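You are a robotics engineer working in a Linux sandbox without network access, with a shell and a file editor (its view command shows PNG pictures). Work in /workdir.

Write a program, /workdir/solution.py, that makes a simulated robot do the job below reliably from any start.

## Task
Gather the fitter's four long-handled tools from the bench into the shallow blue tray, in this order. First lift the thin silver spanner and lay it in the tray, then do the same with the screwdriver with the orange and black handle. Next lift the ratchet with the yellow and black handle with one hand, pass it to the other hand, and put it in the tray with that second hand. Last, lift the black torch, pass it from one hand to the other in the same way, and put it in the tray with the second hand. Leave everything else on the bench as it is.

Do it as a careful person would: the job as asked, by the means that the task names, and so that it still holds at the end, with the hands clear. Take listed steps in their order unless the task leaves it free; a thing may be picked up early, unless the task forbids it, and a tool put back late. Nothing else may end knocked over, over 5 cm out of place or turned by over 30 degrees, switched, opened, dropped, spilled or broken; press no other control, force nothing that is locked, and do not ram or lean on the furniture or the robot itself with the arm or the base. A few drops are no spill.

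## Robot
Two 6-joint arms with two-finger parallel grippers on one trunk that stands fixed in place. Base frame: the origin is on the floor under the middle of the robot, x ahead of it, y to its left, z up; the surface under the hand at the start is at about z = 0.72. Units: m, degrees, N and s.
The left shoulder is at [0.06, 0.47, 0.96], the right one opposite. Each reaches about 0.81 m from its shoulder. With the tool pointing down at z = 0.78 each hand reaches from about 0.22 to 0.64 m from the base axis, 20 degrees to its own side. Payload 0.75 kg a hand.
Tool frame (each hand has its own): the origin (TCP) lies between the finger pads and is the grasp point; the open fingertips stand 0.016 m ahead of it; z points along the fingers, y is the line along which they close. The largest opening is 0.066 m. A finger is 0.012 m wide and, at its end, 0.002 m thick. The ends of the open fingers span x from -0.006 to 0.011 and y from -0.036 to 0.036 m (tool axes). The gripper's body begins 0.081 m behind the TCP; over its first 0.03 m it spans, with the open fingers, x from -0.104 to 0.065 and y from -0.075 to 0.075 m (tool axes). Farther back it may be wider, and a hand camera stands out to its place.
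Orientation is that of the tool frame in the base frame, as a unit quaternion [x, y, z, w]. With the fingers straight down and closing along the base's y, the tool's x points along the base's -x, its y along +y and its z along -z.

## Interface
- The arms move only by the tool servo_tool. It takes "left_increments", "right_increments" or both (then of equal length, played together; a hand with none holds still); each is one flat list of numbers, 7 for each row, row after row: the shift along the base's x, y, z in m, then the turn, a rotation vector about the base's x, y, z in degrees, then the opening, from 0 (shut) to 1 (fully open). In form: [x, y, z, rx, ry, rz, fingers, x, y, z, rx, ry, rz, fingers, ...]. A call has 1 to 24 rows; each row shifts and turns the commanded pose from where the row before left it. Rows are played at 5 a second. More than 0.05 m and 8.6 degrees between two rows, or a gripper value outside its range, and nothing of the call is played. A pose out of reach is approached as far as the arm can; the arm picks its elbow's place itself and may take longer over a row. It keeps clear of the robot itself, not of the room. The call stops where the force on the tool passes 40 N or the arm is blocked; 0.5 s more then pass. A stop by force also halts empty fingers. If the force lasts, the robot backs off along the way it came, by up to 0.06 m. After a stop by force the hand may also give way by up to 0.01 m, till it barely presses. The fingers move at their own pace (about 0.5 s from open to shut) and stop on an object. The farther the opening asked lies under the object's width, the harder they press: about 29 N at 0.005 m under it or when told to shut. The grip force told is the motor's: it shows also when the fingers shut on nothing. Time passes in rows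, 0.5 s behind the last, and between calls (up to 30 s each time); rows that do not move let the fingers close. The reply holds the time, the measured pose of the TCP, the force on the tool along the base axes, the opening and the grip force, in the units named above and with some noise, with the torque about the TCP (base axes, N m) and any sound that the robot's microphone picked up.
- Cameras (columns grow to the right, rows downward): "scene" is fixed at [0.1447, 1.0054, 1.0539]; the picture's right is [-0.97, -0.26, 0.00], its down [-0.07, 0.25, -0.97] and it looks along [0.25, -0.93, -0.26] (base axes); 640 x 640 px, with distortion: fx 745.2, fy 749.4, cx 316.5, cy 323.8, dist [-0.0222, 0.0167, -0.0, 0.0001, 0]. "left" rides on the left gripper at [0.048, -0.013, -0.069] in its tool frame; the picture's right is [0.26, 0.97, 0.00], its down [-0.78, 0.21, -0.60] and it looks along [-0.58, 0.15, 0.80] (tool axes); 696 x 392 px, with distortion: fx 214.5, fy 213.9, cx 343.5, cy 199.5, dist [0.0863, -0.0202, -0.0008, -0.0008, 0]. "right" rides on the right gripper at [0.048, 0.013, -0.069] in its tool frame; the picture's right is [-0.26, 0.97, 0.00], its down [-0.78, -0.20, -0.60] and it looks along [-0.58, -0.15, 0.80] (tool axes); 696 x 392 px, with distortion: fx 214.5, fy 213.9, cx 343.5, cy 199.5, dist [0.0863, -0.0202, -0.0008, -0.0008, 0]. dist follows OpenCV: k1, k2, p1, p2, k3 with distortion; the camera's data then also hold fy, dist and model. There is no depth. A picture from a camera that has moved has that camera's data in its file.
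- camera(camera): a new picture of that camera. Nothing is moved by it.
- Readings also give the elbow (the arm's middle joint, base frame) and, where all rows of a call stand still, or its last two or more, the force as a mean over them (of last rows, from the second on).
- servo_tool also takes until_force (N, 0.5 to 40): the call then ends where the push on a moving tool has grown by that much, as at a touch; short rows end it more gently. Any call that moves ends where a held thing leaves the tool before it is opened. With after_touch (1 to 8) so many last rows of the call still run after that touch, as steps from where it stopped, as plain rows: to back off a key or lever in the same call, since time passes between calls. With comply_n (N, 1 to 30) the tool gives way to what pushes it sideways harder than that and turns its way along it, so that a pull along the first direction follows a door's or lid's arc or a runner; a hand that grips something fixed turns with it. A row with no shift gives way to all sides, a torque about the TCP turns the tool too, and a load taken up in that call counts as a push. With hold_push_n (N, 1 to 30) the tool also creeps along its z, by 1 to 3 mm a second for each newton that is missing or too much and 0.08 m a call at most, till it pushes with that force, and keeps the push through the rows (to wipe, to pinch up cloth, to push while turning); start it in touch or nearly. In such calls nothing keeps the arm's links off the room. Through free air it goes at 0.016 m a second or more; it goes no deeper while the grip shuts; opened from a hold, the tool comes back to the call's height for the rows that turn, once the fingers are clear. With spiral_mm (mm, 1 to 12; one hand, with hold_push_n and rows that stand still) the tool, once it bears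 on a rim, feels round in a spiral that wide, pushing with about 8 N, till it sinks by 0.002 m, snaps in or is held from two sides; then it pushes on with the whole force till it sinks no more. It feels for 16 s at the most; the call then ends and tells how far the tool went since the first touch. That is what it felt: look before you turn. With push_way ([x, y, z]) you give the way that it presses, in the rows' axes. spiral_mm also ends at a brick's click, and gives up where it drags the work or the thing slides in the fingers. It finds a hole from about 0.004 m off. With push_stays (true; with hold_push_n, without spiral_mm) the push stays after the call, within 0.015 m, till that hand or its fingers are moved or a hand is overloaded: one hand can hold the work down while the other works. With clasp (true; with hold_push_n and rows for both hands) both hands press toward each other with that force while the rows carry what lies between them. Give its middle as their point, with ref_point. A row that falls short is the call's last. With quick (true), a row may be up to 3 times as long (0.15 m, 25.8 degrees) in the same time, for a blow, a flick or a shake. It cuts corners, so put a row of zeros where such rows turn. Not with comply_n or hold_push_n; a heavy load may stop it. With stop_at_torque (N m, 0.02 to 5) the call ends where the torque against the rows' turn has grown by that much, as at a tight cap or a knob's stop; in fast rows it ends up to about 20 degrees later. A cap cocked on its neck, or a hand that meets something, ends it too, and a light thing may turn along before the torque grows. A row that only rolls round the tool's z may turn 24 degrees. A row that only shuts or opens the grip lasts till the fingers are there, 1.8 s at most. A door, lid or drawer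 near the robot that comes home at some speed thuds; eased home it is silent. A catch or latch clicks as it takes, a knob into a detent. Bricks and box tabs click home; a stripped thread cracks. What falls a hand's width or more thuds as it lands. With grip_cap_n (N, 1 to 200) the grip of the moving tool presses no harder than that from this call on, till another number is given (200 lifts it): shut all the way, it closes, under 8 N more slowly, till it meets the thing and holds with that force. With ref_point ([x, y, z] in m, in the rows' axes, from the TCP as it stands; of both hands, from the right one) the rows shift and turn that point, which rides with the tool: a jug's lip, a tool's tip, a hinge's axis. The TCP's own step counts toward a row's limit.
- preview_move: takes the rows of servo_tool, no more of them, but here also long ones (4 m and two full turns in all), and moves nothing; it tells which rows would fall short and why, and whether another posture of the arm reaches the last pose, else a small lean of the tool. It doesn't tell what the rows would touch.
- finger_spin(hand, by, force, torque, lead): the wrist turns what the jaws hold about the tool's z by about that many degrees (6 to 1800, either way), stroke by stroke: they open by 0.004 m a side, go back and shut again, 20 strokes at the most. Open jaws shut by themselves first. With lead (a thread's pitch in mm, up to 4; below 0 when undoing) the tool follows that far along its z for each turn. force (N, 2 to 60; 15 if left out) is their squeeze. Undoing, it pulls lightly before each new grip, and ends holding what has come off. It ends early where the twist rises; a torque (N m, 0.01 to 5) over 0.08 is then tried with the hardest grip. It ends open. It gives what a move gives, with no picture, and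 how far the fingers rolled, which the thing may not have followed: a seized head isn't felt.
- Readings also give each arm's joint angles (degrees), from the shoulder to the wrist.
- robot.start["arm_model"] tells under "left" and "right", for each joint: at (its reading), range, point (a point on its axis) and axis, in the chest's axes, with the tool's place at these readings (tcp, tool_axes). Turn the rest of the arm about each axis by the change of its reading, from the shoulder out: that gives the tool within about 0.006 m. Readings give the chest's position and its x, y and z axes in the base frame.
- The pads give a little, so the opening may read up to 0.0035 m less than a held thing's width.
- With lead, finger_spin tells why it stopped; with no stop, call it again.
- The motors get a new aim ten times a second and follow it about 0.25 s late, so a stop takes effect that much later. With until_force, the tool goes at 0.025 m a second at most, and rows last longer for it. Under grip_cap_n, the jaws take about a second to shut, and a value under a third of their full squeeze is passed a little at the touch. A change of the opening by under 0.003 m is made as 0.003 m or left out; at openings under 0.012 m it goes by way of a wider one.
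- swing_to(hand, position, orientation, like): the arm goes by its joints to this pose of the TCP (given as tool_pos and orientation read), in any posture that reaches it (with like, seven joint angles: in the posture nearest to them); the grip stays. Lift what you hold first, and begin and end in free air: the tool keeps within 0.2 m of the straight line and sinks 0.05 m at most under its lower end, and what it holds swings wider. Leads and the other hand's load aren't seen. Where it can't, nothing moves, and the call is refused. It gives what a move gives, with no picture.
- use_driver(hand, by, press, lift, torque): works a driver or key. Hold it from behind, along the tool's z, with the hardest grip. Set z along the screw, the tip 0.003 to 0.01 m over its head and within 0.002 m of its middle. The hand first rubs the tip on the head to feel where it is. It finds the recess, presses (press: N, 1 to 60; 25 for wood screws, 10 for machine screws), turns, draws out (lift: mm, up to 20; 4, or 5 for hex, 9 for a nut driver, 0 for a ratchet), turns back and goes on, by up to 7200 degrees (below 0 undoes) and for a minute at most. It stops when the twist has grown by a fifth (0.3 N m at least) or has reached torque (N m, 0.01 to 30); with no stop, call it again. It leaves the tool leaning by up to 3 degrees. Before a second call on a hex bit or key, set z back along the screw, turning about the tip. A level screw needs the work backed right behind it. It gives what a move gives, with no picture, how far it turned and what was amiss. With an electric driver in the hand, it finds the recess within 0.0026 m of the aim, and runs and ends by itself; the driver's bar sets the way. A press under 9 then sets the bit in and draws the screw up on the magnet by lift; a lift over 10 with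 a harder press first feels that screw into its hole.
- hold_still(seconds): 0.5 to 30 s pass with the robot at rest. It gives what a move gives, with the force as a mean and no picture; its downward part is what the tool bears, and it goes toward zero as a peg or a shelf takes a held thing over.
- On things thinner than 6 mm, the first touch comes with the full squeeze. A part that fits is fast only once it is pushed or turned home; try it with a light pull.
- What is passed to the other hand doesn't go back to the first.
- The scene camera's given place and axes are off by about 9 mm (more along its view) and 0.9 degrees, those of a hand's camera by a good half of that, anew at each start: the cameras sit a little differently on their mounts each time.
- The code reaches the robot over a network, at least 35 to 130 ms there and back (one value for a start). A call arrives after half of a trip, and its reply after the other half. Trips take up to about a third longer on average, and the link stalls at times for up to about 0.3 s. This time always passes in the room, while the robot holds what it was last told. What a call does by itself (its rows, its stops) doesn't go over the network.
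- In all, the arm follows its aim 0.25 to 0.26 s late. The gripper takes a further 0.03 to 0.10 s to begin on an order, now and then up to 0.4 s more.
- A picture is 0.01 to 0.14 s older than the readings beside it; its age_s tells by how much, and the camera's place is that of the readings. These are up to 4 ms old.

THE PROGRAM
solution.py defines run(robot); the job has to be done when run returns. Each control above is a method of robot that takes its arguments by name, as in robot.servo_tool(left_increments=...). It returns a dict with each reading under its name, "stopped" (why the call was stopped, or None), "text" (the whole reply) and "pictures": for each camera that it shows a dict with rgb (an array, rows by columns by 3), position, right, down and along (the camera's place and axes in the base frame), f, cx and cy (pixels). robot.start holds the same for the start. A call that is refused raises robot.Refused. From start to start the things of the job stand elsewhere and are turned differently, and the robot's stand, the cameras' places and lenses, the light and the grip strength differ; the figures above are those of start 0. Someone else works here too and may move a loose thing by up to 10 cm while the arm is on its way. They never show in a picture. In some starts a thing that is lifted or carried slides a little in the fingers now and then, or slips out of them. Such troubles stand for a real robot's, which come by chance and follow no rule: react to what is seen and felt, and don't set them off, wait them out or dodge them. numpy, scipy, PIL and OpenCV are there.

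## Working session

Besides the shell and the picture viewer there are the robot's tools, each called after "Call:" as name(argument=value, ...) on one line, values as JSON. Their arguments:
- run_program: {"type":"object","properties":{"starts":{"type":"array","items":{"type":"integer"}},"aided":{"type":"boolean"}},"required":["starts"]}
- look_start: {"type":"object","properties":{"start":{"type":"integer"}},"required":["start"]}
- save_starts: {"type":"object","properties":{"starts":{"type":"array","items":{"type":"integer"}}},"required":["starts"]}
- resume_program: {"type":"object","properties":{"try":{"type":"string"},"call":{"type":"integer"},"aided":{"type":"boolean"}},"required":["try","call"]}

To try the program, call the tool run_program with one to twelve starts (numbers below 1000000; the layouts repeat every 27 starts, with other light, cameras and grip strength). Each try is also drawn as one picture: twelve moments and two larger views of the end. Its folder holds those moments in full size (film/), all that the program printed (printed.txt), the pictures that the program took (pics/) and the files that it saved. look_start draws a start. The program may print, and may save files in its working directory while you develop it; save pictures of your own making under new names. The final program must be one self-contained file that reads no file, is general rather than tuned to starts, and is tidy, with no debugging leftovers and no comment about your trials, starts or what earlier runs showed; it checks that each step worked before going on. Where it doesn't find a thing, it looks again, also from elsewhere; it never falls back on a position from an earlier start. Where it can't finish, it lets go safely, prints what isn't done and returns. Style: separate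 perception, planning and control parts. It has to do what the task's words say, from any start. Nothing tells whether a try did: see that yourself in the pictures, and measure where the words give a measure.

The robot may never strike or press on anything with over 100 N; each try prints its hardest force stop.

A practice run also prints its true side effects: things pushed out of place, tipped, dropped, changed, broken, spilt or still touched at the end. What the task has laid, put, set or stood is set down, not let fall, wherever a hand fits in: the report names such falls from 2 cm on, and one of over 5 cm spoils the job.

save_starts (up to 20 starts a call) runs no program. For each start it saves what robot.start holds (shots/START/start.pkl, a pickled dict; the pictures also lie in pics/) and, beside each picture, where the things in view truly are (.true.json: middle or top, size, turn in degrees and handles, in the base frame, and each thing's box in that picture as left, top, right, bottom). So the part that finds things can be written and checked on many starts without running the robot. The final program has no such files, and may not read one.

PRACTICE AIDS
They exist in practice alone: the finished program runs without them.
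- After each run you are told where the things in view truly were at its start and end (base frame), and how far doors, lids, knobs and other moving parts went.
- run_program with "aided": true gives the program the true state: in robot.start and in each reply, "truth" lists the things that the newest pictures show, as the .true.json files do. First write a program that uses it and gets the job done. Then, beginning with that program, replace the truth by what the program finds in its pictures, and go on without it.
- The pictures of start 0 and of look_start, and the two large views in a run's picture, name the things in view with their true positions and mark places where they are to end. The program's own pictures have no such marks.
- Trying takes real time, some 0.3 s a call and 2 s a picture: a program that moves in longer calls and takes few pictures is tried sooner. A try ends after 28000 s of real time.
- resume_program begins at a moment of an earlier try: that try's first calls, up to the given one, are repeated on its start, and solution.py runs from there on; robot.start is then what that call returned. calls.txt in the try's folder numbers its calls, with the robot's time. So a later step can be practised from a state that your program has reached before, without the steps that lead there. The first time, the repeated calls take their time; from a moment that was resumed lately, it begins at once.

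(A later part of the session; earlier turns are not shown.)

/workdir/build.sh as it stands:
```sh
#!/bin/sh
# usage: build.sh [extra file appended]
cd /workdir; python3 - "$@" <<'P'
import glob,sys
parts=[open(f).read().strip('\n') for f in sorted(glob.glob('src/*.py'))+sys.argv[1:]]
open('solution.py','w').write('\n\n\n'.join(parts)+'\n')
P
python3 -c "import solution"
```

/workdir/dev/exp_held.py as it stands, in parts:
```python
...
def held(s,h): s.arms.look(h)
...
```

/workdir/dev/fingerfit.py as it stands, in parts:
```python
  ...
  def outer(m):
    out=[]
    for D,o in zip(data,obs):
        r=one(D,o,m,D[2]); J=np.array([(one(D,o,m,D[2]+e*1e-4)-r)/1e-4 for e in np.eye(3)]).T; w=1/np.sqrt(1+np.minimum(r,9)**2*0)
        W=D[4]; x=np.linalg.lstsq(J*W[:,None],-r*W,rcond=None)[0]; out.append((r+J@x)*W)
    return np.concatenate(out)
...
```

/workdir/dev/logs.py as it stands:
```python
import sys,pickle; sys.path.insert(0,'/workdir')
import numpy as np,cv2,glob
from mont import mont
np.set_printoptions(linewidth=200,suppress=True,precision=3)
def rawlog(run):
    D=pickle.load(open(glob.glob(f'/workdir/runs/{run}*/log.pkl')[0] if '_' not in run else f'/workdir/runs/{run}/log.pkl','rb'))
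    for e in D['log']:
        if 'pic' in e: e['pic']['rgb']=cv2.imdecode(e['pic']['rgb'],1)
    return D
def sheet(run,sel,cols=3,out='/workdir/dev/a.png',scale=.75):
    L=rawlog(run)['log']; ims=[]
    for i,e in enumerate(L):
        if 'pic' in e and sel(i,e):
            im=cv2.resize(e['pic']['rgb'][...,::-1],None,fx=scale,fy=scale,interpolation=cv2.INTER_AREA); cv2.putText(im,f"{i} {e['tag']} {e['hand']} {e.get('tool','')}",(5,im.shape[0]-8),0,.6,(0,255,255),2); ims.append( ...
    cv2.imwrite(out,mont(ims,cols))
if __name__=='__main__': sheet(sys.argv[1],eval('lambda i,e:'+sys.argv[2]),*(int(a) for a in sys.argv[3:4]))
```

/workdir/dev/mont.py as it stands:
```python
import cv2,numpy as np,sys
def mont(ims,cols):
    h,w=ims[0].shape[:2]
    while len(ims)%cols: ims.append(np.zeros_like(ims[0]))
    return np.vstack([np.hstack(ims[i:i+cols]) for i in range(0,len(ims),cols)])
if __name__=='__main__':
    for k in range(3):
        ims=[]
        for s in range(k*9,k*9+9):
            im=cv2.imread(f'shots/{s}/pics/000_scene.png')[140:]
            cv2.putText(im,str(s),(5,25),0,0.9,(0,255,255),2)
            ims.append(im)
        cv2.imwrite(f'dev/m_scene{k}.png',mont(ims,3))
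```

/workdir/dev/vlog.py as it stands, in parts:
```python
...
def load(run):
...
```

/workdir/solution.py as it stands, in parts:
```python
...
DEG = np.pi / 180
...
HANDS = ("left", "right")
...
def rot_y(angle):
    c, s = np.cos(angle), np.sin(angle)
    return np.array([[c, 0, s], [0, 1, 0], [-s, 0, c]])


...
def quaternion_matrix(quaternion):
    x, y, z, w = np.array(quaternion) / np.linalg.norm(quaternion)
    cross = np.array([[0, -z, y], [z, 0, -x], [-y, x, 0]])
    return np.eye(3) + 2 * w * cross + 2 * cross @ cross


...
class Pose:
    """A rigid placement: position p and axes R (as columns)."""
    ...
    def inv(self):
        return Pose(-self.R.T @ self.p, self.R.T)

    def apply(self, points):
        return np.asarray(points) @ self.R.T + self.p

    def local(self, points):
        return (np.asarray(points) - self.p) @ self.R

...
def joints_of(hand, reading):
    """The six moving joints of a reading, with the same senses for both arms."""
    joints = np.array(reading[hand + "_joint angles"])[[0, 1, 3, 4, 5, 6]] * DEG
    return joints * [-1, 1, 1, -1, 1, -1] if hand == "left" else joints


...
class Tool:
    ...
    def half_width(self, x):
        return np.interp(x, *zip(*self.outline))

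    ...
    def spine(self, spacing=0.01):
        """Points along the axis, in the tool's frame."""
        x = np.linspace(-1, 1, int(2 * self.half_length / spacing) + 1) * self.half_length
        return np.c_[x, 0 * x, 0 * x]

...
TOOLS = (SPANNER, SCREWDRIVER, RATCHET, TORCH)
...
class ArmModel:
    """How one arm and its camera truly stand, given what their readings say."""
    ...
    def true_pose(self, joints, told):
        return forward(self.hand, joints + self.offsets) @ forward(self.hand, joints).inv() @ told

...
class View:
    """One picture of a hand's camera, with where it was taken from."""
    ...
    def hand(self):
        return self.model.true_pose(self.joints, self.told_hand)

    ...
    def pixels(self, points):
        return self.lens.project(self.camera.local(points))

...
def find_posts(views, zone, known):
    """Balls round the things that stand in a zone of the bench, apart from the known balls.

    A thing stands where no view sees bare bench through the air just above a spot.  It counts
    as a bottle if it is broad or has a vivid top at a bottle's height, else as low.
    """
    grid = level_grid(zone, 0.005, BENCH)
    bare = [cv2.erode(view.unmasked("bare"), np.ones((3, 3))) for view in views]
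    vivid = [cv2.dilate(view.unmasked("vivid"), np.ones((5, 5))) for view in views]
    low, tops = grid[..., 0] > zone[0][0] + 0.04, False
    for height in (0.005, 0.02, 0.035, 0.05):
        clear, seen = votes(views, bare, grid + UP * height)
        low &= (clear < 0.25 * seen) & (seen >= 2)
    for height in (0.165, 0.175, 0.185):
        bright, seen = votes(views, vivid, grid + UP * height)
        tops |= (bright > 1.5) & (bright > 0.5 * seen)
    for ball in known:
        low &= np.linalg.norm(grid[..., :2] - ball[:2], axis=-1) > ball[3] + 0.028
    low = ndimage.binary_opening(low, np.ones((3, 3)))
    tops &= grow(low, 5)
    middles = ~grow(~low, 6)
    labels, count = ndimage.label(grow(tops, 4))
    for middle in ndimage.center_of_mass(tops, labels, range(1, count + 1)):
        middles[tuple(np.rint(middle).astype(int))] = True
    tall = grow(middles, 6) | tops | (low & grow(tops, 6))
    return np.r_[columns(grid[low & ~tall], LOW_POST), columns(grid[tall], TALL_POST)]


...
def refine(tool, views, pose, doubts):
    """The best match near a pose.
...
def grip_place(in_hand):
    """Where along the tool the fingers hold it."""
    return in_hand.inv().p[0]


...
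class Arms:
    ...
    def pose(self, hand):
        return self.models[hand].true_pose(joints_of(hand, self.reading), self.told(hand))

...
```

Call:
run_program(starts=[43,40,41,36], aided=true)

```text
start 43: the program ran to its end; ended at 574 s after 352 calls; force stops 0; side effects: none; picture: runs/032_start43/film.png
truly, at the start (base frame, m): spanner middle [0.405, -0.291, 0.724], turned 11.0 degrees; work tray top [0.346, 0.024, 0.722], turned -146.0 degrees; cross screwdriver middle [0.381, 0.378, 0.735], turned 17.0 degrees; ratchet middle [0.504, 0.253, 0.736], turned -176.0 degrees; work tray middle [0.346, 0.024, 0.731], turned -146.0 degrees; torch middle [0.292, 0.558, 0.742], turned 169.0 degrees; rubber stamp middle [0.58, 0.468, 0.759], turned -80.0 degrees; metal sleeve middle [0.61, 0.348, 0.755], turned -90.0 degrees; cleaner spray bottle middle [0.57, -0.182, 0.832], turned -60.0 degrees; red-taped reject bush middle [0.63, -0.01, 0.756], turned -90.0 degrees; grooved bush middle [0.65, 0.11, 0.756], turned -90.0 degrees; oil bottle cap middle [0.58, -0.352, 0.897], turned -90.0 degrees; marker pen middle [0.705, 0.55, 0.729], turned -96.0 degrees
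truly, at the end (base frame, m): spanner middle [0.405, -0.291, 0.724], turned 11.0 degrees; work tray top [0.346, 0.024, 0.722], turned -146.0 degrees; cross screwdriver middle [0.384, 0.382, 0.735], turned 11.0 degrees; ratchet middle [0.44, 0.266, 0.736], turned -167.0 degrees; work tray middle [0.346, 0.024, 0.731], turned -146.0 degrees; torch middle [0.293, 0.556, 0.742], turned 169.0 degrees; oil bottle cap middle [0.58, -0.352, 0.897], turned -90.0 degrees; way oil bottle middle [0.58, -0.352, 0.811], turned -90.0 degrees; rubber stamp middle [0.58, 0.468, 0.759], turned -80.0 degrees; cleaner spray bottle middle [0.57, -0.182, 0.832], turned -60.0 degrees; metal sleeve middle [0.61, 0.348, 0.755], turned -90.0 degrees
truly, parts that move: gauge plunger slides from 0 (shut) to 14 (open) mm: -0 at the start, -0 to -0 on the way, -0 at the end; cleaner spray bottle trigger turns from 0 (shut) to 20 (open) degrees: -0 at the start, -0 to -0 on the way, -0 at the end; press ram slides from 0 (shut) to 19 (open) mm: 0 at the start, 0 to 0 on the way, 0 at the end; press lever turns from 0 (shut) to 58 (open) degrees: -0 at the start, -0 to -0 on the way, -0 at the end; parts scale tare button slides from 0 (shut) to 2 (open) mm: -0 at the start, -0 to -0 on the way, -0 at the end; left bench drawer slides from 0 (shut) to 340 (open) mm: 0 at the start, 0 to 0 on the way, 0 at the end; right bench drawer slides from 0 (shut) to 340 (open) mm: 0 at the start, 0 to 0 on the way, 0 at the end
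screwdriver 1 -38 something was in the way
ratchet 0 0 it has been moved
ratchet 1 -38 the fingers didn't get hold of it
skip torch 0 38 63

start 40: the program ran to its end; ended at 626 s after 389 calls; force stops 6, the hardest at 40 N; side effects: none; picture: runs/032_start40/film.png
truly, at the start (base frame, m): spanner middle [0.292, -0.258, 0.724], turned -155.0 degrees; work tray top [0.358, -0.001, 0.722], turned 177.0 degrees; cross screwdriver middle [0.477, 0.3, 0.735], turned 0.0 degrees; ratchet middle [0.426, 0.176, 0.736], turned 39.0 degrees; work tray middle [0.358, -0.001, 0.731], turned 177.0 degrees; torch middle [0.458, 0.386, 0.742], turned -159.0 degrees; cleaner spray bottle trigger middle [0.601, -0.233, 0.9], turned to -0.0 degrees (shut 0.0, open 20.0); metal sleeve middle [0.657, 0.27, 0.755], turned -90.0 degrees; rubber stamp middle [0.627, 0.39, 0.759], turned -80.0 degrees; grooved bush middle [0.65, 0.16, 0.756], turned -90.0 degrees; red-taped reject bush middle [0.63, 0.04, 0.756], turned -90.0 degrees; cleaner spray bottle middle [0.617, -0.26, 0.832], turned -60.0 degrees
truly, at the end (base frame, m): spanner middle [0.292, -0.258, 0.724], turned -155.0 degrees; work tray top [0.358, -0.001, 0.722], turned 177.0 degrees; cross screwdriver middle [0.466, 0.329, 0.735], turned -63.0 degrees; ratchet middle [0.44, 0.173, 0.736], turned 37.0 degrees; work tray middle [0.358, -0.001, 0.731], turned 177.0 degrees; torch middle [0.423, 0.369, 0.763], turned -160.0 degrees; oil bottle cap middle [0.627, -0.43, 0.897], turned -90.0 degrees; cleaner spray bottle trigger middle [0.601, -0.233, 0.9], turned to -0.0 degrees (shut 0.0, open 20.0); way oil bottle middle [0.627, -0.43, 0.811], turned -90.0 degrees; cleaner spray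 bottle middle [0.617, -0.26, 0.832], turned -60.0 degrees; rubber stamp middle [0.627, 0.39, 0.759], turned -80.0 degrees
truly, parts that move: cleaner spray bottle trigger turns from 0 (shut) to 20 (open) degrees: -0 at the start, -0 to -0 on the way, -0 at the end; gauge plunger slides from 0 (shut) to 14 (open) mm: -0 at the start, -0 to -0 on the way, -0 at the end; press lever turns from 0 (shut) to 58 (open) degrees: -0 at the start, -0 to -0 on the way, -0 at the end; press ram slides from 0 (shut) to 19 (open) mm: 0 at the start, 0 to 0 on the way, 0 at the end; parts scale tare button slides from 0 (shut) to 2 (open) mm: -0 at the start, -0 to -0 on the way, -0 at the end; left bench drawer slides from 0 (shut) to 340 (open) mm: 0 at the start, 0 to 0 on the way, 0 at the end; right bench drawer slides from 0 (shut) to 340 (open) mm: 0 at the start, 0 to 0 on the way, 0 at the end
screwdriver 0 -38 stopped in row 4 (left hand): the force on the tool passed i
torch 0 -38 it has been moved

start 41: the program ran to its end; ended at 655 s after 397 calls; force stops 0; side effects: none; picture: runs/032_start41/film.png
truly, at the start (base frame, m): spanner middle [0.418, -0.45, 0.724], turned 85.0 degrees; work tray top [0.314, -0.166, 0.722], turned 111.0 degrees; cross screwdriver middle [0.456, 0.376, 0.735], turned 111.0 degrees; ratchet middle [0.397, 0.177, 0.736], turned -171.0 degrees; work tray middle [0.314, -0.166, 0.731], turned 111.0 degrees; torch middle [0.33, 0.458, 0.742], turned 76.0 degrees; cleaner spray bottle trigger middle [0.52, -0.283, 0.9], turned to -0.0 degrees (shut 0.0, open 20.0); metal sleeve middle [0.576, 0.22, 0.755], turned -90.0 degrees; rubber stamp middle [0.546, 0.34, 0.759], turned -80.0 degrees; cleaner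 spray bottle middle [0.536, -0.31, 0.832], turned -60.0 degrees; grooved bush middle [0.65, 0.11, 0.756], turned -90.0 degrees; red-taped reject bush middle [0.63, -0.01, 0.756], turned -90.0 degrees; oil bottle cap middle [0.546, -0.48, 0.897], turned -90.0 degrees
truly, at the end (base frame, m): spanner middle [0.418, -0.45, 0.724], turned 85.0 degrees; work tray top [0.314, -0.166, 0.722], turned 111.0 degrees; cross screwdriver middle [0.459, 0.371, 0.735], turned 108.0 degrees; ratchet middle [0.387, 0.164, 0.736], turned -169.0 degrees; work tray middle [0.314, -0.166, 0.731], turned 111.0 degrees; torch middle [0.334, 0.454, 0.742], turned 76.0 degrees; cleaner spray bottle trigger middle [0.52, -0.283, 0.9], turned to -0.0 degrees (shut 0.0, open 20.0); oil bottle cap middle [0.546, -0.48, 0.897], turned -90.0 degrees; cleaner spray bottle middle [0.536, -0.31, 0.832], turned -60.0 degrees; way oil bottle middle [0.546, -0.48, 0.811], turned -90.0 degrees; rubber stamp middle [0.546, 0.34, 0.759], turned -80.0 degrees; metal sleeve middle [0.576, 0.22, 0.755], turned -90.0 degrees
truly, parts that move: cleaner spray bottle trigger turns from 0 (shut) to 20 (open) degrees: -0 at the start, -0 to -0 on the way, -0 at the end; gauge plunger slides from 0 (shut) to 14 (open) mm: -0 at the start, -0 to -0 on the way, -0 at the end; press ram slides from 0 (shut) to 19 (open) mm: 0 at the start, 0 to 0 on the way, 0 at the end; press lever turns from 0 (shut) to 58 (open) degrees: -0 at the start, -0 to -0 on the way, -0 at the end; parts scale tare button slides from 0 (shut) to 2 (open) mm: -0 at the start, -0 to -0 on the way, -0 at the end; left bench drawer slides from 0 (shut) to 340 (open) mm: 0 at the start, 0 to 0 on the way, 0 at the end; right bench drawer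 slides from 0 (shut) to 340 (open) mm: 0 at the start, 0 to 0 on the way, 0 at the end
skip screwdriver 0 -20 31

start 36: the program ran to its end; ended at 660 s after 403 calls; force stops 0; side effects: none; picture: runs/032_start36/film.png
truly, at the start (base frame, m): spanner middle [0.395, -0.287, 0.724], turned 115.0 degrees; work tray top [0.37, 0.049, 0.722], turned -161.0 degrees; cross screwdriver middle [0.33, 0.401, 0.735], turned -36.0 degrees; ratchet middle [0.448, 0.269, 0.736], turned 173.0 degrees; work tray middle [0.37, 0.049, 0.731], turned -161.0 degrees; torch middle [0.388, 0.669, 0.742], turned 113.0 degrees; cleaner spray bottle trigger middle [0.554, -0.105, 0.9], turned to -0.0 degrees (shut 0.0, open 20.0); rubber stamp middle [0.58, 0.518, 0.759], turned -80.0 degrees; metal sleeve middle [0.61, 0.398, 0.755], turned -90.0 degrees; cleaner spray bottle middle [0.57, -0.132, 0.832], turned -60.0 degrees; red-taped reject bush middle [0.63, -0.01, 0.756], turned -90.0 degrees; marker pen middle [0.705, 0.55, 0.729], turned -96.0 degrees; grooved bush middle [0.65, 0.11, 0.756], turned -90.0 degrees; oil bottle cap middle [0.58, -0.302, 0.897], turned -90.0 degrees
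truly, at the end (base frame, m): spanner middle [0.395, -0.287, 0.724], turned 115.0 degrees; work tray top [0.37, 0.049, 0.722], turned -161.0 degrees; cross screwdriver middle [0.334, 0.396, 0.735], turned -36.0 degrees; ratchet middle [0.444, 0.261, 0.736], turned 179.0 degrees; work tray middle [0.37, 0.049, 0.731], turned -161.0 degrees; torch middle [0.387, 0.669, 0.742], turned 111.0 degrees; oil bottle cap middle [0.58, -0.302, 0.897], turned -90.0 degrees; way oil bottle middle [0.58, -0.302, 0.811], turned -90.0 degrees; rubber stamp middle [0.58, 0.518, 0.759], turned -80.0 degrees; metal sleeve middle [0.61, 0.398, 0.755], turned -90.0 degrees; cleaner spray bottle trigger middle [0.554, -0.105, 0.9], turned to -0.0 degrees (shut 0.0, open 20.0); cleaner spray bottle middle [0.57, -0.132, 0.832], turned -60.0 degrees
truly, parts that move: cleaner spray bottle trigger turns from 0 (shut) to 20 (open) degrees: -0 at the start, -0 to -0 on the way, -0 at the end; gauge plunger slides from 0 (shut) to 14 (open) mm: -0 at the start, -0 to -0 on the way, -0 at the end; press ram slides from 0 (shut) to 19 (open) mm: 0 at the start, 0 to 0 on the way, 0 at the end; press lever turns from 0 (shut) to 58 (open) degrees: -0 at the start, -0 to -0 on the way, -0 at the end; left bench drawer slides from 0 (shut) to 340 (open) mm: 0 at the start, 0 to 0 on the way, 0 at the end; right bench drawer slides from 0 (shut) to 340 (open) mm: 0 at the start, 0 to 0 on the way, 0 at the end; parts scale tare button slides from 0 (shut) to 2 (open) mm: -0 at the start, -0 to -0 on the way, -0 at the end
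torch 0 -38 it has been moved
```

```bash
cd /workdir && ./build.sh && cd dev && cat > theld.py <<'P'
from logs import *
from solution import *
import os,time
NAME={'spanner':'spanner','screwdriver':'cross screwdriver','ratchet':'ratchet','torch':'torch'}
BY={t.name:t for t in TOOLS}
def samples(runs,tags=('held',)):
    for run in runs:
        D=rawlog(run); M={h:ArmModel(h,D['start']) for h in HANDS}
        for h in HANDS: M[h].offsets=D['models'][h][0]; M[h].mount=Pose(*D['models'][h][1:])
        for i,e in enumerate(D['log']):
            if e['tag']=='call': continue
            h=e['hand']; r=e['reading']; v=View(e['pic'],M[h],joints_of(h,r),r[h+'_opening'])
            if e['tag'] not in tags:
                if e['tag'] in('inspect','survey'): v.white
                continue
            yield run,i,BY[e['tool']],v,Pose(*e['load'][1:]),next((t for t in e['truth'] if t['name']==NAME[e['tool']]),None)
def swing(g,a):
    p=Pose([grip_place(g),0,0]); return g@p@Pose(R=rot_y(a))@p.inv()
if __name__=='__main__':
    ims=[]
    for run,i,t,v,g,tr in samples(sys.argv[1:]):
        S=np.arange(-75,76,15)
        R=[refine(t,[v],v.hand@swing(g,a*DEG),(.006,.001,1.5*DEG)) for a in S]
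        print(run[-2:],i,t.name[:3],'f',int(g.R[0,0]>0),'p%4.0f'%(np.arcsin(g.R[2,0])/DEG),' '.join('%3.0f/%2.0f'%(r.agreement*100,r.seen*10) for r in R),S[np.argmax([r.score for r in R])])
        im=v.rgb[...,::-1].copy(); s=R[5]
        x=t.spine(.005); 
        for sd in(-1,1):
            for p in v.pixels(s.pose.apply(x+np.outer(t.half_width(x[:,0]),[0,sd,0]))): cv2.circle(im,tuple(int(a) for a in p),1,(0,255,0),-1)
        im=im[:,170:520].copy(); cv2.putText(im,f'{run[-2:]} {i}',(5,380),0,.8,(0,255,255),2); ims.append(cv2.resize(im,None,fx=.7,fy=.7,interpolation=cv2.INTER_AREA))
    cv2.imwrite('a.png',mont(ims,7))
P
time python3 theld.py 032_start41
```

```text
41 57 scr f 0 p   0  17/ 5  25/ 6  41/ 7  44/ 8  47/ 9  62/ 9  36/ 9  12/ 9  12/ 9  26/10  10/ 9 0
41 80 scr f 1 p  -0  25/ 6  31/ 4  12/ 5  28/ 5  40/ 5  72/ 5  49/ 5  51/ 5  48/ 6  44/ 8  19/ 9 0
41 103 scr f 0 p -38   3/ 7  30/ 4  27/ 4  32/ 5  50/ 6  69/ 7  52/ 8  49/ 9  42/ 9  16/ 9  19/ 9 0
41 125 scr f 1 p  38   9/ 5  14/ 4  20/ 4  43/ 5  63/ 5  65/ 5  53/ 7  34/ 8   9/ 8  14/ 9   1/10 0
41 128 scr f 1 p  38  11/ 4  25/ 4  27/ 4  40/ 5  56/ 5  62/ 5  42/ 6  27/ 8  11/ 9  13/ 9   0/10 0
41 155 rat f 0 p   0  28/ 9  38/ 7  54/ 5  53/ 5  58/ 4  64/ 4  62/ 4  51/ 4  40/ 5  29/ 5  37/ 5 0
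41 179 rat f 1 p  -0  19/ 8  29/ 4  38/ 8  18/ 7  18/ 7  16/ 8  26/ 6  32/ 5  32/ 5  31/ 5  31/ 5 -45
41 206 rat f 0 p -38  25/ 7  23/ 9  30/ 9  32/ 9  52/ 6  69/ 5  63/ 4  59/ 4  59/ 4  52/ 5  47/ 4 0
41 210 rat f 0 p -38  28/ 7  29/ 9  26/ 9  28/ 9  44/ 5  64/ 5  54/ 5  53/ 4  54/ 4  48/ 4  44/ 5 0
41 234 rat f 1 p  38  35/ 7  22/ 6  15/ 7  18/ 7  22/ 5  25/ 5  31/ 5  40/ 5  41/ 5  40/ 5  31/ 5 45
41 259 rat f 0 p  20  37/ 6  49/ 5  50/ 5  48/ 5  50/ 5  55/ 4  57/ 4  41/ 6  36/ 6  38/ 5  35/ 5 -45
41 285 tor f 0 p   0  25/ 5  26/ 4  27/ 4  31/ 5  37/ 5  57/ 6  31/ 6  34/ 6  24/ 8  21/ 7  25/ 7 0
41 307 tor f 1 p   0  22/ 4  12/ 6  19/ 5  25/ 5  45/ 4  67/ 4  45/ 4  39/ 5  30/ 5  35/ 5  28/ 5 0
41 330 tor f 0 p -38   8/ 6  17/ 4  24/ 4  29/ 4  41/ 5  53/ 4  46/ 4  31/ 7  27/ 7  22/ 6  14/ 8 0
41 351 tor f 1 p  38   0/ 4  21/ 4  27/ 4  33/ 4  39/ 5  61/ 5  42/ 6  34/ 6  37/ 5  20/ 5   5/ 8 0
41 355 tor f 1 p  38   8/ 4   7/ 5  22/ 4  32/ 4  50/ 5  61/ 5  46/ 6  30/ 6  38/ 5  27/ 5  13/ 8 0
41 379 tor f 0 p  20  18/ 4  22/ 5  17/ 4  29/ 5  24/ 5  37/ 5  35/ 5  18/10   3/ 9  20/ 7  22/ 5 0
41 382 tor f 0 p  20  15/ 4  24/ 4  18/ 4  15/ 5  26/ 5  46/ 5  38/ 5  18/ 8  18/10  17/ 6  18/ 5 0
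real	0m11.063s
user	0m10.998s
sys	0m0.260s
```

View /workdir/dev/a.png

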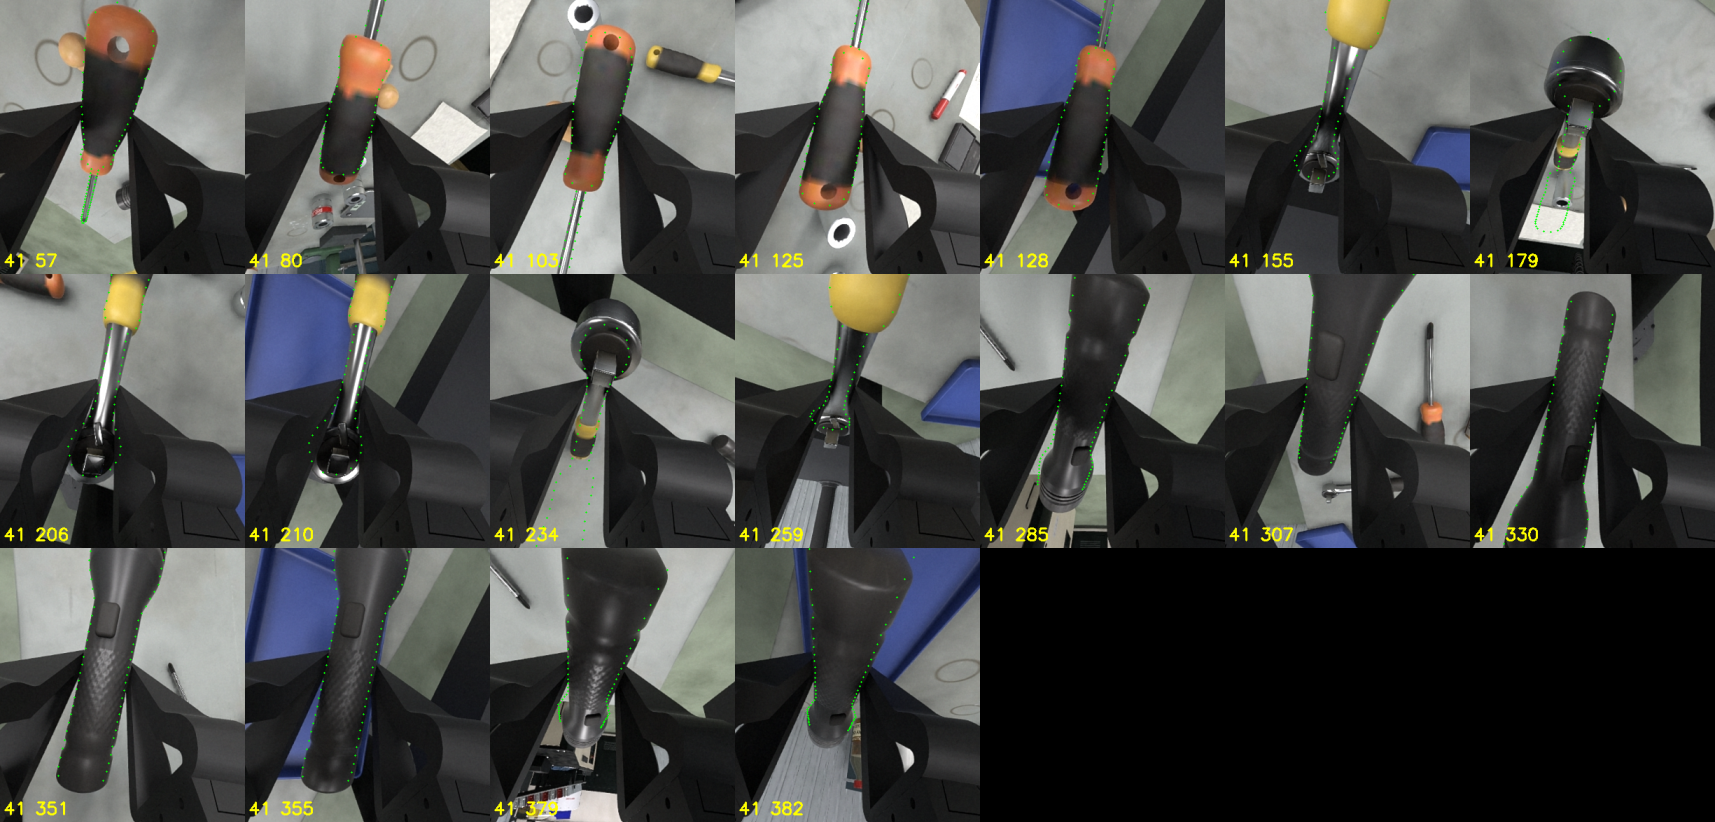

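```bash
cd /workdir/dev && cat > theld2.py <<'P'
from theld import *
out=[]
for run,i,t,v,g,tr in samples(sys.argv[1:]):
    B=v.hand@g; ts=np.nan
    if tr:
        d=B.R.T@(np.array(tr['centre'])-tr['handles'][0]); ts=np.arctan2(-d[2],d[0])/DEG
    S=np.arange(-90,91,15)
    R=[refine(t,[v],v.hand@swing(g,a*DEG),(.006,.001,1.5*DEG)) for a in S]
    A=np.array([r.agreement for r in R]); se=np.array([r.seen for r in R])
    out.append((run,i,t.name,ts,A,se))
    print(run[-2:],'%3d'%i,t.name[:3],int(g.R[0,0]>0),'p%4.0f'%(np.arcsin(g.R[2,0])/DEG),'true%4.0f'%ts,'est%4d'%S[np.argmax(A)],' '.join('%2.0f'%a for a in A*100))
pickle.dump(out,open('/tmp/held.pkl','wb'))
P
time python3 theld2.py 032_start41 032_start43 032_start40 032_start36 | sort -k3,3 -k4,4 -s
```

```text
41 155 rat 0 p   0 true  -6 est   0 27 28 38 54 53 58 64 62 51 40 29 37 35
41 206 rat 0 p -38 true  -5 est   0 16 25 23 30 32 52 69 63 59 59 52 47 56
41 210 rat 0 p -38 true  -5 est   0 34 28 29 26 28 44 64 54 53 54 48 44 57
41 259 rat 0 p  20 true  -5 est  15 31 37 49 50 48 50 55 57 41 36 38 35 39
43 197 rat 0 p -38 true  -5 est   0 20  0  2 21 13 50 75 68 66 57 44 28 40
43 200 rat 0 p -38 true  -5 est   0 49  0  1 17 18 53 70 60 61 57 48 35 24
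40 163 rat 0 p  -0 true  -5 est   0  0 16 47 47 55 65 73 67 43 22 48  0 29
40 165 rat 0 p  -0 true  -4 est  60 -6 10 36 39 47 53 59 54 42 31 64  0 38
40 241 rat 0 p  38 true  -5 est -30 44 52 66 75 76 70 74 52 38 32 26 11 10
40 243 rat 0 p  38 true  -7 est -45 43 54 67 73 73 68 69 43 34 31 39 46  9
40 267 rat 0 p -20 true  -5 est   0  0  4  3 37 56 63 67 59 60 40 40  1  0
40 269 rat 0 p -20 true  -9 est -15  0 -8  3 34 52 56 55 52 55 42 15 32  0
36 185 rat 0 p  -0 true  -5 est   0  8 15 26 45 63 67 78 60 54 13 -13 27 41
36 187 rat 0 p  -0 true  -5 est   0  1 17 26 48 55 67 77 57 50 13  0 31 40
36 255 rat 0 p  38 true  -5 est   0 21 34 40 49 56 58 66 38 13 46 25 14  6
36 257 rat 0 p  38 true  -5 est   0 19 28 44 49 55 58 67 42 37 40 28 34 16
41 179 rat 1 p  -0 true -38 est  90 20 19 29 38 18 18 16 26 32 32 31 31 39
41 234 rat 1 p  38 true -65 est  45  3 35 22 15 18 22 25 31 40 41 40 31 31
43 173 rat 1 p  -0 true -53 est -60 16 13 72 60 55 53 43 43 43 45 40 38 51
43 175 rat 1 p  -0 true -52 est -60  4 12 73 58 51 45 38 41 38 36 36 31 51
43 237 rat 1 p  20 true -57 est -75  0 82 76 57 51 53 49 44 45 47 45 24  0
43 239 rat 1 p  20 true -58 est -60  0 28 75 55 42 43 39 43 42 42 43 17  0
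40 188 rat 1 p   0 true -53 est -60  6 10 75 54 57 44 48 48 45 40 37 64 63
40 190 rat 1 p   0 true -53 est -60 -2 15 75 56 47 45 42 38 37 37 32 56 51
40 214 rat 1 p -38 true -11 est -15  3  2  9  8 66 77 38 31 28 29 32 28 26
40 217 rat 1 p -38 true -15 est   0 12  6 15 10 66 64 67 55 54 48 53 49 42
36 209 rat 1 p  -1 true  -5 est  60 20  4 22 17 52 46 59 56 53 51 60 44 46
36 211 rat 1 p  -1 true  -5 est -45 15  3 20 63 16 42 48 46 45 42 42 38 44
36 231 rat 1 p -38 true  -5 est -15  5  1  1 -4  9 67 57 55 52 45 42 44 39
36 233 rat 1 p -38 true  -5 est -15  7  1  1  9 15 70 61 52 46 42 38 38 34
36 279 rat 1 p -20 true -33 est -15  2  4 10  8 55 68 51 52 52 46 43 43 41
36 281 rat 1 p -20 true -33 est -30  2  3  7  7 66 57 43 45 44 36 45 45 40
41  57 scr 0 p   0 true  -3 est   0  9 17 25 41 44 47 62 36 12 12 26 10 17
41 103 scr 0 p -38 true  -3 est   0 26  3 30 27 32 50 69 52 49 42 16 19 22
43  56 scr 0 p   0 true  -3 est   0 17 18 40 42 49 47 56 26 23 16 19 11 14
43  58 scr 0 p   0 true  -4 est   0 17 19 44 44 50 44 56 29 19 19 24 12 10
43 102 scr 0 p -38 true  -3 est   0  7  9 22 29 27 40 66 59 41 20 12 23 12
43 104 scr 0 p -38 true  -3 est  15  6 11 21 28 27 37 53 53 26 19 11 21 13
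40  58 scr 0 p   0 true  -4 est   0 19 22 24 35 41 35 51 42 22 27 45 23 16
40  60 scr 0 p   0 true  -3 est   0 18 23 27 35 35 36 61 43 19 28 22 22 17
40 137 scr 0 p -20 true   1 est  15 11 10 26 31 33 43 55 55 48 26 15 42 22
40 140 scr 0 p -20 true   2 est   0  9 29 30 32 34 47 54 52 45 15 14 37 22
36  57 scr 0 p   0 true  -2 est   0 17 24 24 42 48 42 62 43 37 28 15 27 20
36  60 scr 0 p   0 true  -3 est   0 13 20 23 38 46 43 68 41 38 32 20 20 12
36 133 scr 0 p  38 true  -3 est   0 41 39 40 47 43 58 66 40 10 13 13 10 16
36 136 scr 0 p  38 true  -4 est   0 39 40 42 42 48 54 74 34 19 12 12 10 16
41  80 scr 1 p  -0 true  -2 est   0 37 25 31 12 28 40 72 49 51 48 44 19 14
41 125 scr 1 p  38 true  -2 est   0  6  9 14 20 43 63 65 53 34  9 14  1 -0
41 128 scr 1 p  38 true  -3 est   0  7 11 25 27 40 56 62 42 27 11 13  0  2
43  79 scr 1 p   0 true  -3 est   0 27 25 18 14 31 36 64 54 42 37 15 13 14
43  81 scr 1 p   0 true  -4 est   0 27 22 16 14 31 36 65 52 42 38 16 14 13
43 138 scr 1 p  20 true  -3 est   0  9 14 19 27 31 42 61 55 39 20 15 10  2
43 141 scr 1 p  20 true  -2 est   0 12 14 18 27 28 42 67 55 41 23 16 13  8
40  83 scr 1 p   1 true  -3 est   0 34 45 42 26 28 33 55 37 39 52 47 35 16
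40  85 scr 1 p   1 true  -2 est   0 29 43 45 20 27 34 49 48 37 46 43 23 16
40 105 scr 1 p -38 true  -2 est -45 23 16 19 45 30 28 35 35 30 29 28 27 18
40 108 scr 1 p -38 true  -2 est -45 17 15 14 46 36 33 40 34 31 29 21 23 15
36  83 scr 1 p  -0 true  -3 est -15 37 48 25  5 34 67 64 62 60 53 15 14 11
36  86 scr 1 p  -0 true  -2 est   0 40 49 39 14 39 61 73 64 52 43 13 12 10
36 109 scr 1 p -38 true  -3 est  15 20 19 13 18 42  7 43 46 41 34 29 22 17
36 111 scr 1 p -38 true  -3 est  15 14 15 13 18 50 37 44 54 37 37 27 22 16
36 159 scr 1 p -20 true  -2 est  15 19 19 52 30 27 36 57 58 54 36 26 17 15
36 161 scr 1 p -20 true  -4 est  15 19 21 50 36 23 55 68 71 53 39 23 14 12
41 285 tor 0 p   0 true  -9 est   0 34 25 26 27 31 37 57 31 34 24 21 25 22
41 330 tor 0 p -38 true  -6 est   0 13  8 17 24 29 41 53 46 31 27 22 14  7
41 379 tor 0 p  20 true  -8 est   0 15 18 22 17 29 24 37 35 18  3 20 22 22
41 382 tor 0 p  20 true  -7 est   0 13 15 24 18 15 26 46 38 18 18 17 18 12
43 263 tor 0 p  -0 true  -8 est   0 35 35 27 33 31 24 43 28 24 14 20 40 33
43 266 tor 0 p  -0 true  -7 est   0 31 31 38 45 42 34 56 35 30 33 23 27 32
40 293 tor 0 p  -0 true  -6 est  15 26 28 29 30 28 33 42 43 34 29  6 31 25
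40 295 tor 0 p  -0 true  -7 est   0 32 30 34 34 32 26 43 26 26 26 -15 31 20
40 372 tor 0 p -20 true   9 est  15 18 26 28 25 21 24 29 51 43 37 30 16 15
40 374 tor 0 p -20 true   8 est  15 16 20 30 30 26 27 34 60 46 36 25 21 16
36 304 tor 0 p   0 true  -7 est   0 30 38 39 41 35 49 70 44 33 22 12 28 24
36 306 tor 0 p   0 true  -6 est   0 32 39 41 40 43 43 73 42 44 31 15 29 36
41 307 tor 1 p   0 true  -7 est   0 17 22 12 19 25 45 67 45 39 30 35 28 15
41 351 tor 1 p  38 true  -9 est   0 -1  0 21 27 33 39 61 42 34 37 20  5 13
41 355 tor 1 p  38 true  -8 est   0  4  8  7 22 32 50 61 46 30 38 27 13 11
43 289 tor 1 p   0 true  -8 est   0 30 30 28 28 24 34 56 42 29 40 35 28 30
43 292 tor 1 p   0 true  -9 est   0 20 18 27 30 34 43 55 48 41 36 36 31 26
43 316 tor 1 p  38 true  -7 est   0  2  8  7  5  7 35 53 28 29 15 19 15  3
43 318 tor 1 p  38 true  -8 est   0  4  7 19 19 24 31 48 37 22 34 25 22 11
43 338 tor 1 p  20 true  14 est  15  6 10  9 11 18  5 18 20 18 11 14 10  9
43 340 tor 1 p  20 true  17 est  15 17 17 25 26 33 31 42 53 39 40 30 25 28
40 316 tor 1 p   0 true  -8 est   0 27 21 25 27 34 43 66 47 28 37 34 36 28
40 318 tor 1 p   0 true  -9 est   0 24 24 25 28 34 45 66 45 23 44 38 35 30
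40 338 tor 1 p -38 true  26 est  45 35 30 30 29 20 26 38 24 42 48 37 36 35
40 340 tor 1 p -38 true  26 est  75 31 25 26 20 17 27 35 25 44 41 39 47 44
36 329 tor 1 p  -0 true  -9 est   0 27 30 25 36 31 60 72 56 42 39 33 24 26
36 331 tor 1 p  -0 true  -9 est   0 28 29 29 42 37 63 74 61 41 38 35 23 23
36 351 tor 1 p -38 true  23 est  30 35 33 28 35 30 30 41 43 69 62 42 42 25
36 353 tor 1 p -38 true  23 est  30 32 31 29 30 24 15 34 42 65 62 43 42 19
36 387 tor 1 p -20 true  -6 est   0 30 23 25 29 29 48 69 53 33 37 41 31 20
36 389 tor 1 p -20 true  -9 est   0 35 33 31 29 32 46 70 42 38 41 40 31 28
real	1m1.959s
user	1m1.847s
sys	0m0.332s
```

```bash
cd /workdir/dev && cat > tswing2.py <<'P'
from logs import *
from solution import *
import os
NAME={'spanner':'spanner','screwdriver':'cross screwdriver','ratchet':'ratchet','torch':'torch'}
runs=sorted(os.path.basename(os.path.dirname(p)) for p in glob.glob('../runs/0[12]*/log.pkl') if '015'<os.path.basename(os.path.dirname(p))<'025')
rows=[]
for run in runs:
    D=pickle.load(open(f'../runs/{run}/log.pkl','rb')); L=D['log']
    M={h:ArmModel(h,D['start']) for h in HANDS}
    for h in HANDS: M[h].offsets=D['models'][h][0]
    for i,e in enumerate(L):
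        if e['tag']!='watch_tray' or e['tool']!=sys.argv[1]: continue
        t=next((t for t in e.get('truth') or [] if t['name']==NAME.get(e['tool'])),None)
        if not t: continue
        h=e['load'][0]; r=e['reading']; P=M[h].true_pose(joints_of(h,r),Pose(r[h+'_tool_pos'],quaternion_matrix(r[h+'_orientation'])))
        g=Pose(*e['load'][1:]); B=P@g; d=B.R.T@(np.array(t['centre'])-t['handles'][0]); c=B.local(t['centre'])
        rows.append((int(g.R[0,0]>0),round(np.arctan2(-d[2],d[0])/DEG),round(np.arcsin(g.R[2,0])/DEG),round(grip_place(g)*1000),round(grip_place(g)*1000-c[0]*1000),round(g.apply([grip_place(g),0,0])[2]*1000),round(r[h+'_opening']*1000,1),round(r[h+'_grip_force']),run[4:]))
        break
print('flip swing pitch x xtrue depth opening force')
for r in sorted(rows): print(*r,end=' | ')
P
python3 tswing2.py ratchet
```

```text
flip swing pitch x xtrue depth opening force
0 -1 0 50 52 2 11.8 21 start65 | 0 -1 0 58 58 2 12.6 23 start186 | 0 2 -12 54 51 2 12.2 33 start106 | 0 2 0 39 42 10 12.1 33 start73 | 0 2 0 51 45 3 11.4 33 start66 | 0 2 0 55 56 1 11.4 31 start132 | 0 3 0 49 52 1 11.5 33 start21 | 0 3 0 51 46 3 12.1 32 start19 | 0 3 0 51 61 2 11.7 27 start115 | 0 3 0 52 47 3 11.8 27 start17 | 0 3 0 62 55 2 12.2 33 start55 | 0 4 0 49 49 2 12.0 25 start59 | 0 4 0 50 49 3 11.4 33 start110 | 0 4 0 50 49 3 11.8 33 start113 | 0 4 0 50 54 3 11.8 34 start23 | 0 4 0 50 55 1 11.2 25 start69 | 0 4 0 51 46 1 11.5 26 start70 | 0 4 0 51 54 2 12.5 33 start38 | 0 4 0 59 55 2 11.6 33 start159 | 0 5 -12 50 40 1 11.8 31 start20 | 0 5 -12 52 43 1 11.4 33 start47 | 0 5 -12 53 51 2 11.6 33 start25 | 0 5 0 49 49 3 12.0 32 start112 | 0 5 0 50 47 2 12.9 25 start64 | 0 5 0 50 54 0 11.8 30 start56 | 0 5 0 50 54 2 13.2 24 start118 | 0 5 0 53 49 2 11.9 33 start16 | 0 5 0 54 52 2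 13.6 32 start68 | 0 5 0 60 54 2 11.2 34 start105 | 0 6 -12 51 42 2 11.5 28 start128 | 0 6 0 52 56 2 11.6 33 start12 | 0 7 -12 58 52 1 13.4 33 start52 | 0 7 0 50 64 1 12.2 30 start22 | 0 7 0 51 49 2 12.2 32 start71 | 0 7 0 52 49 2 11.9 33 start71 | 0 7 0 52 57 2 11.8 32 start78 | 0 7 0 53 52 3 12.5 24 start60 | 0 8 0 49 61 2 12.2 24 start61 | 0 8 0 50 54 0 12.3 33 start15 | 0 8 0 50 54 2 12.1 31 start57 | 0 9 0 52 51 2 13.1 23 start114 | 0 10 0 50 46 2 14.3 30 start37 | 1 -13 24 58 47 1 11.8 28 start124 | 1 -9 24 55 49 2 11.5 33 start63 | 1 4 0 50 39 2 11.5 24 start13 | 1 5 0 50 41 3 12.2 24 start58 | 1 5 0 50 44 3 13.4 33 start111 | 1 5 12 51 48 2 11.7 33 start67 | 1 6 0 48 36 2 11.7 33 start72 | 1 6 0 52 37 3 12.2 33 start49 | 1 6 12 51 38 3 11.9 29 start42 | 1 7 -12 56 43 2 12.5 33 start117 | 1 7 0 49 41 4 12.9 26 start54 | 1 7 0 51 43 2 11.5 32 start119 | 1 8 0 49 40 2 13.2 33 start116 | 1 8 0 50 52 1 13.1 28 start109 | 1 8 0 51 45 3 13.4 33 start108 | 1 9 0 50 42 2 12.9 33 start62 | 1 11 -12 51 43 2 13.6 33 start9 | 
```

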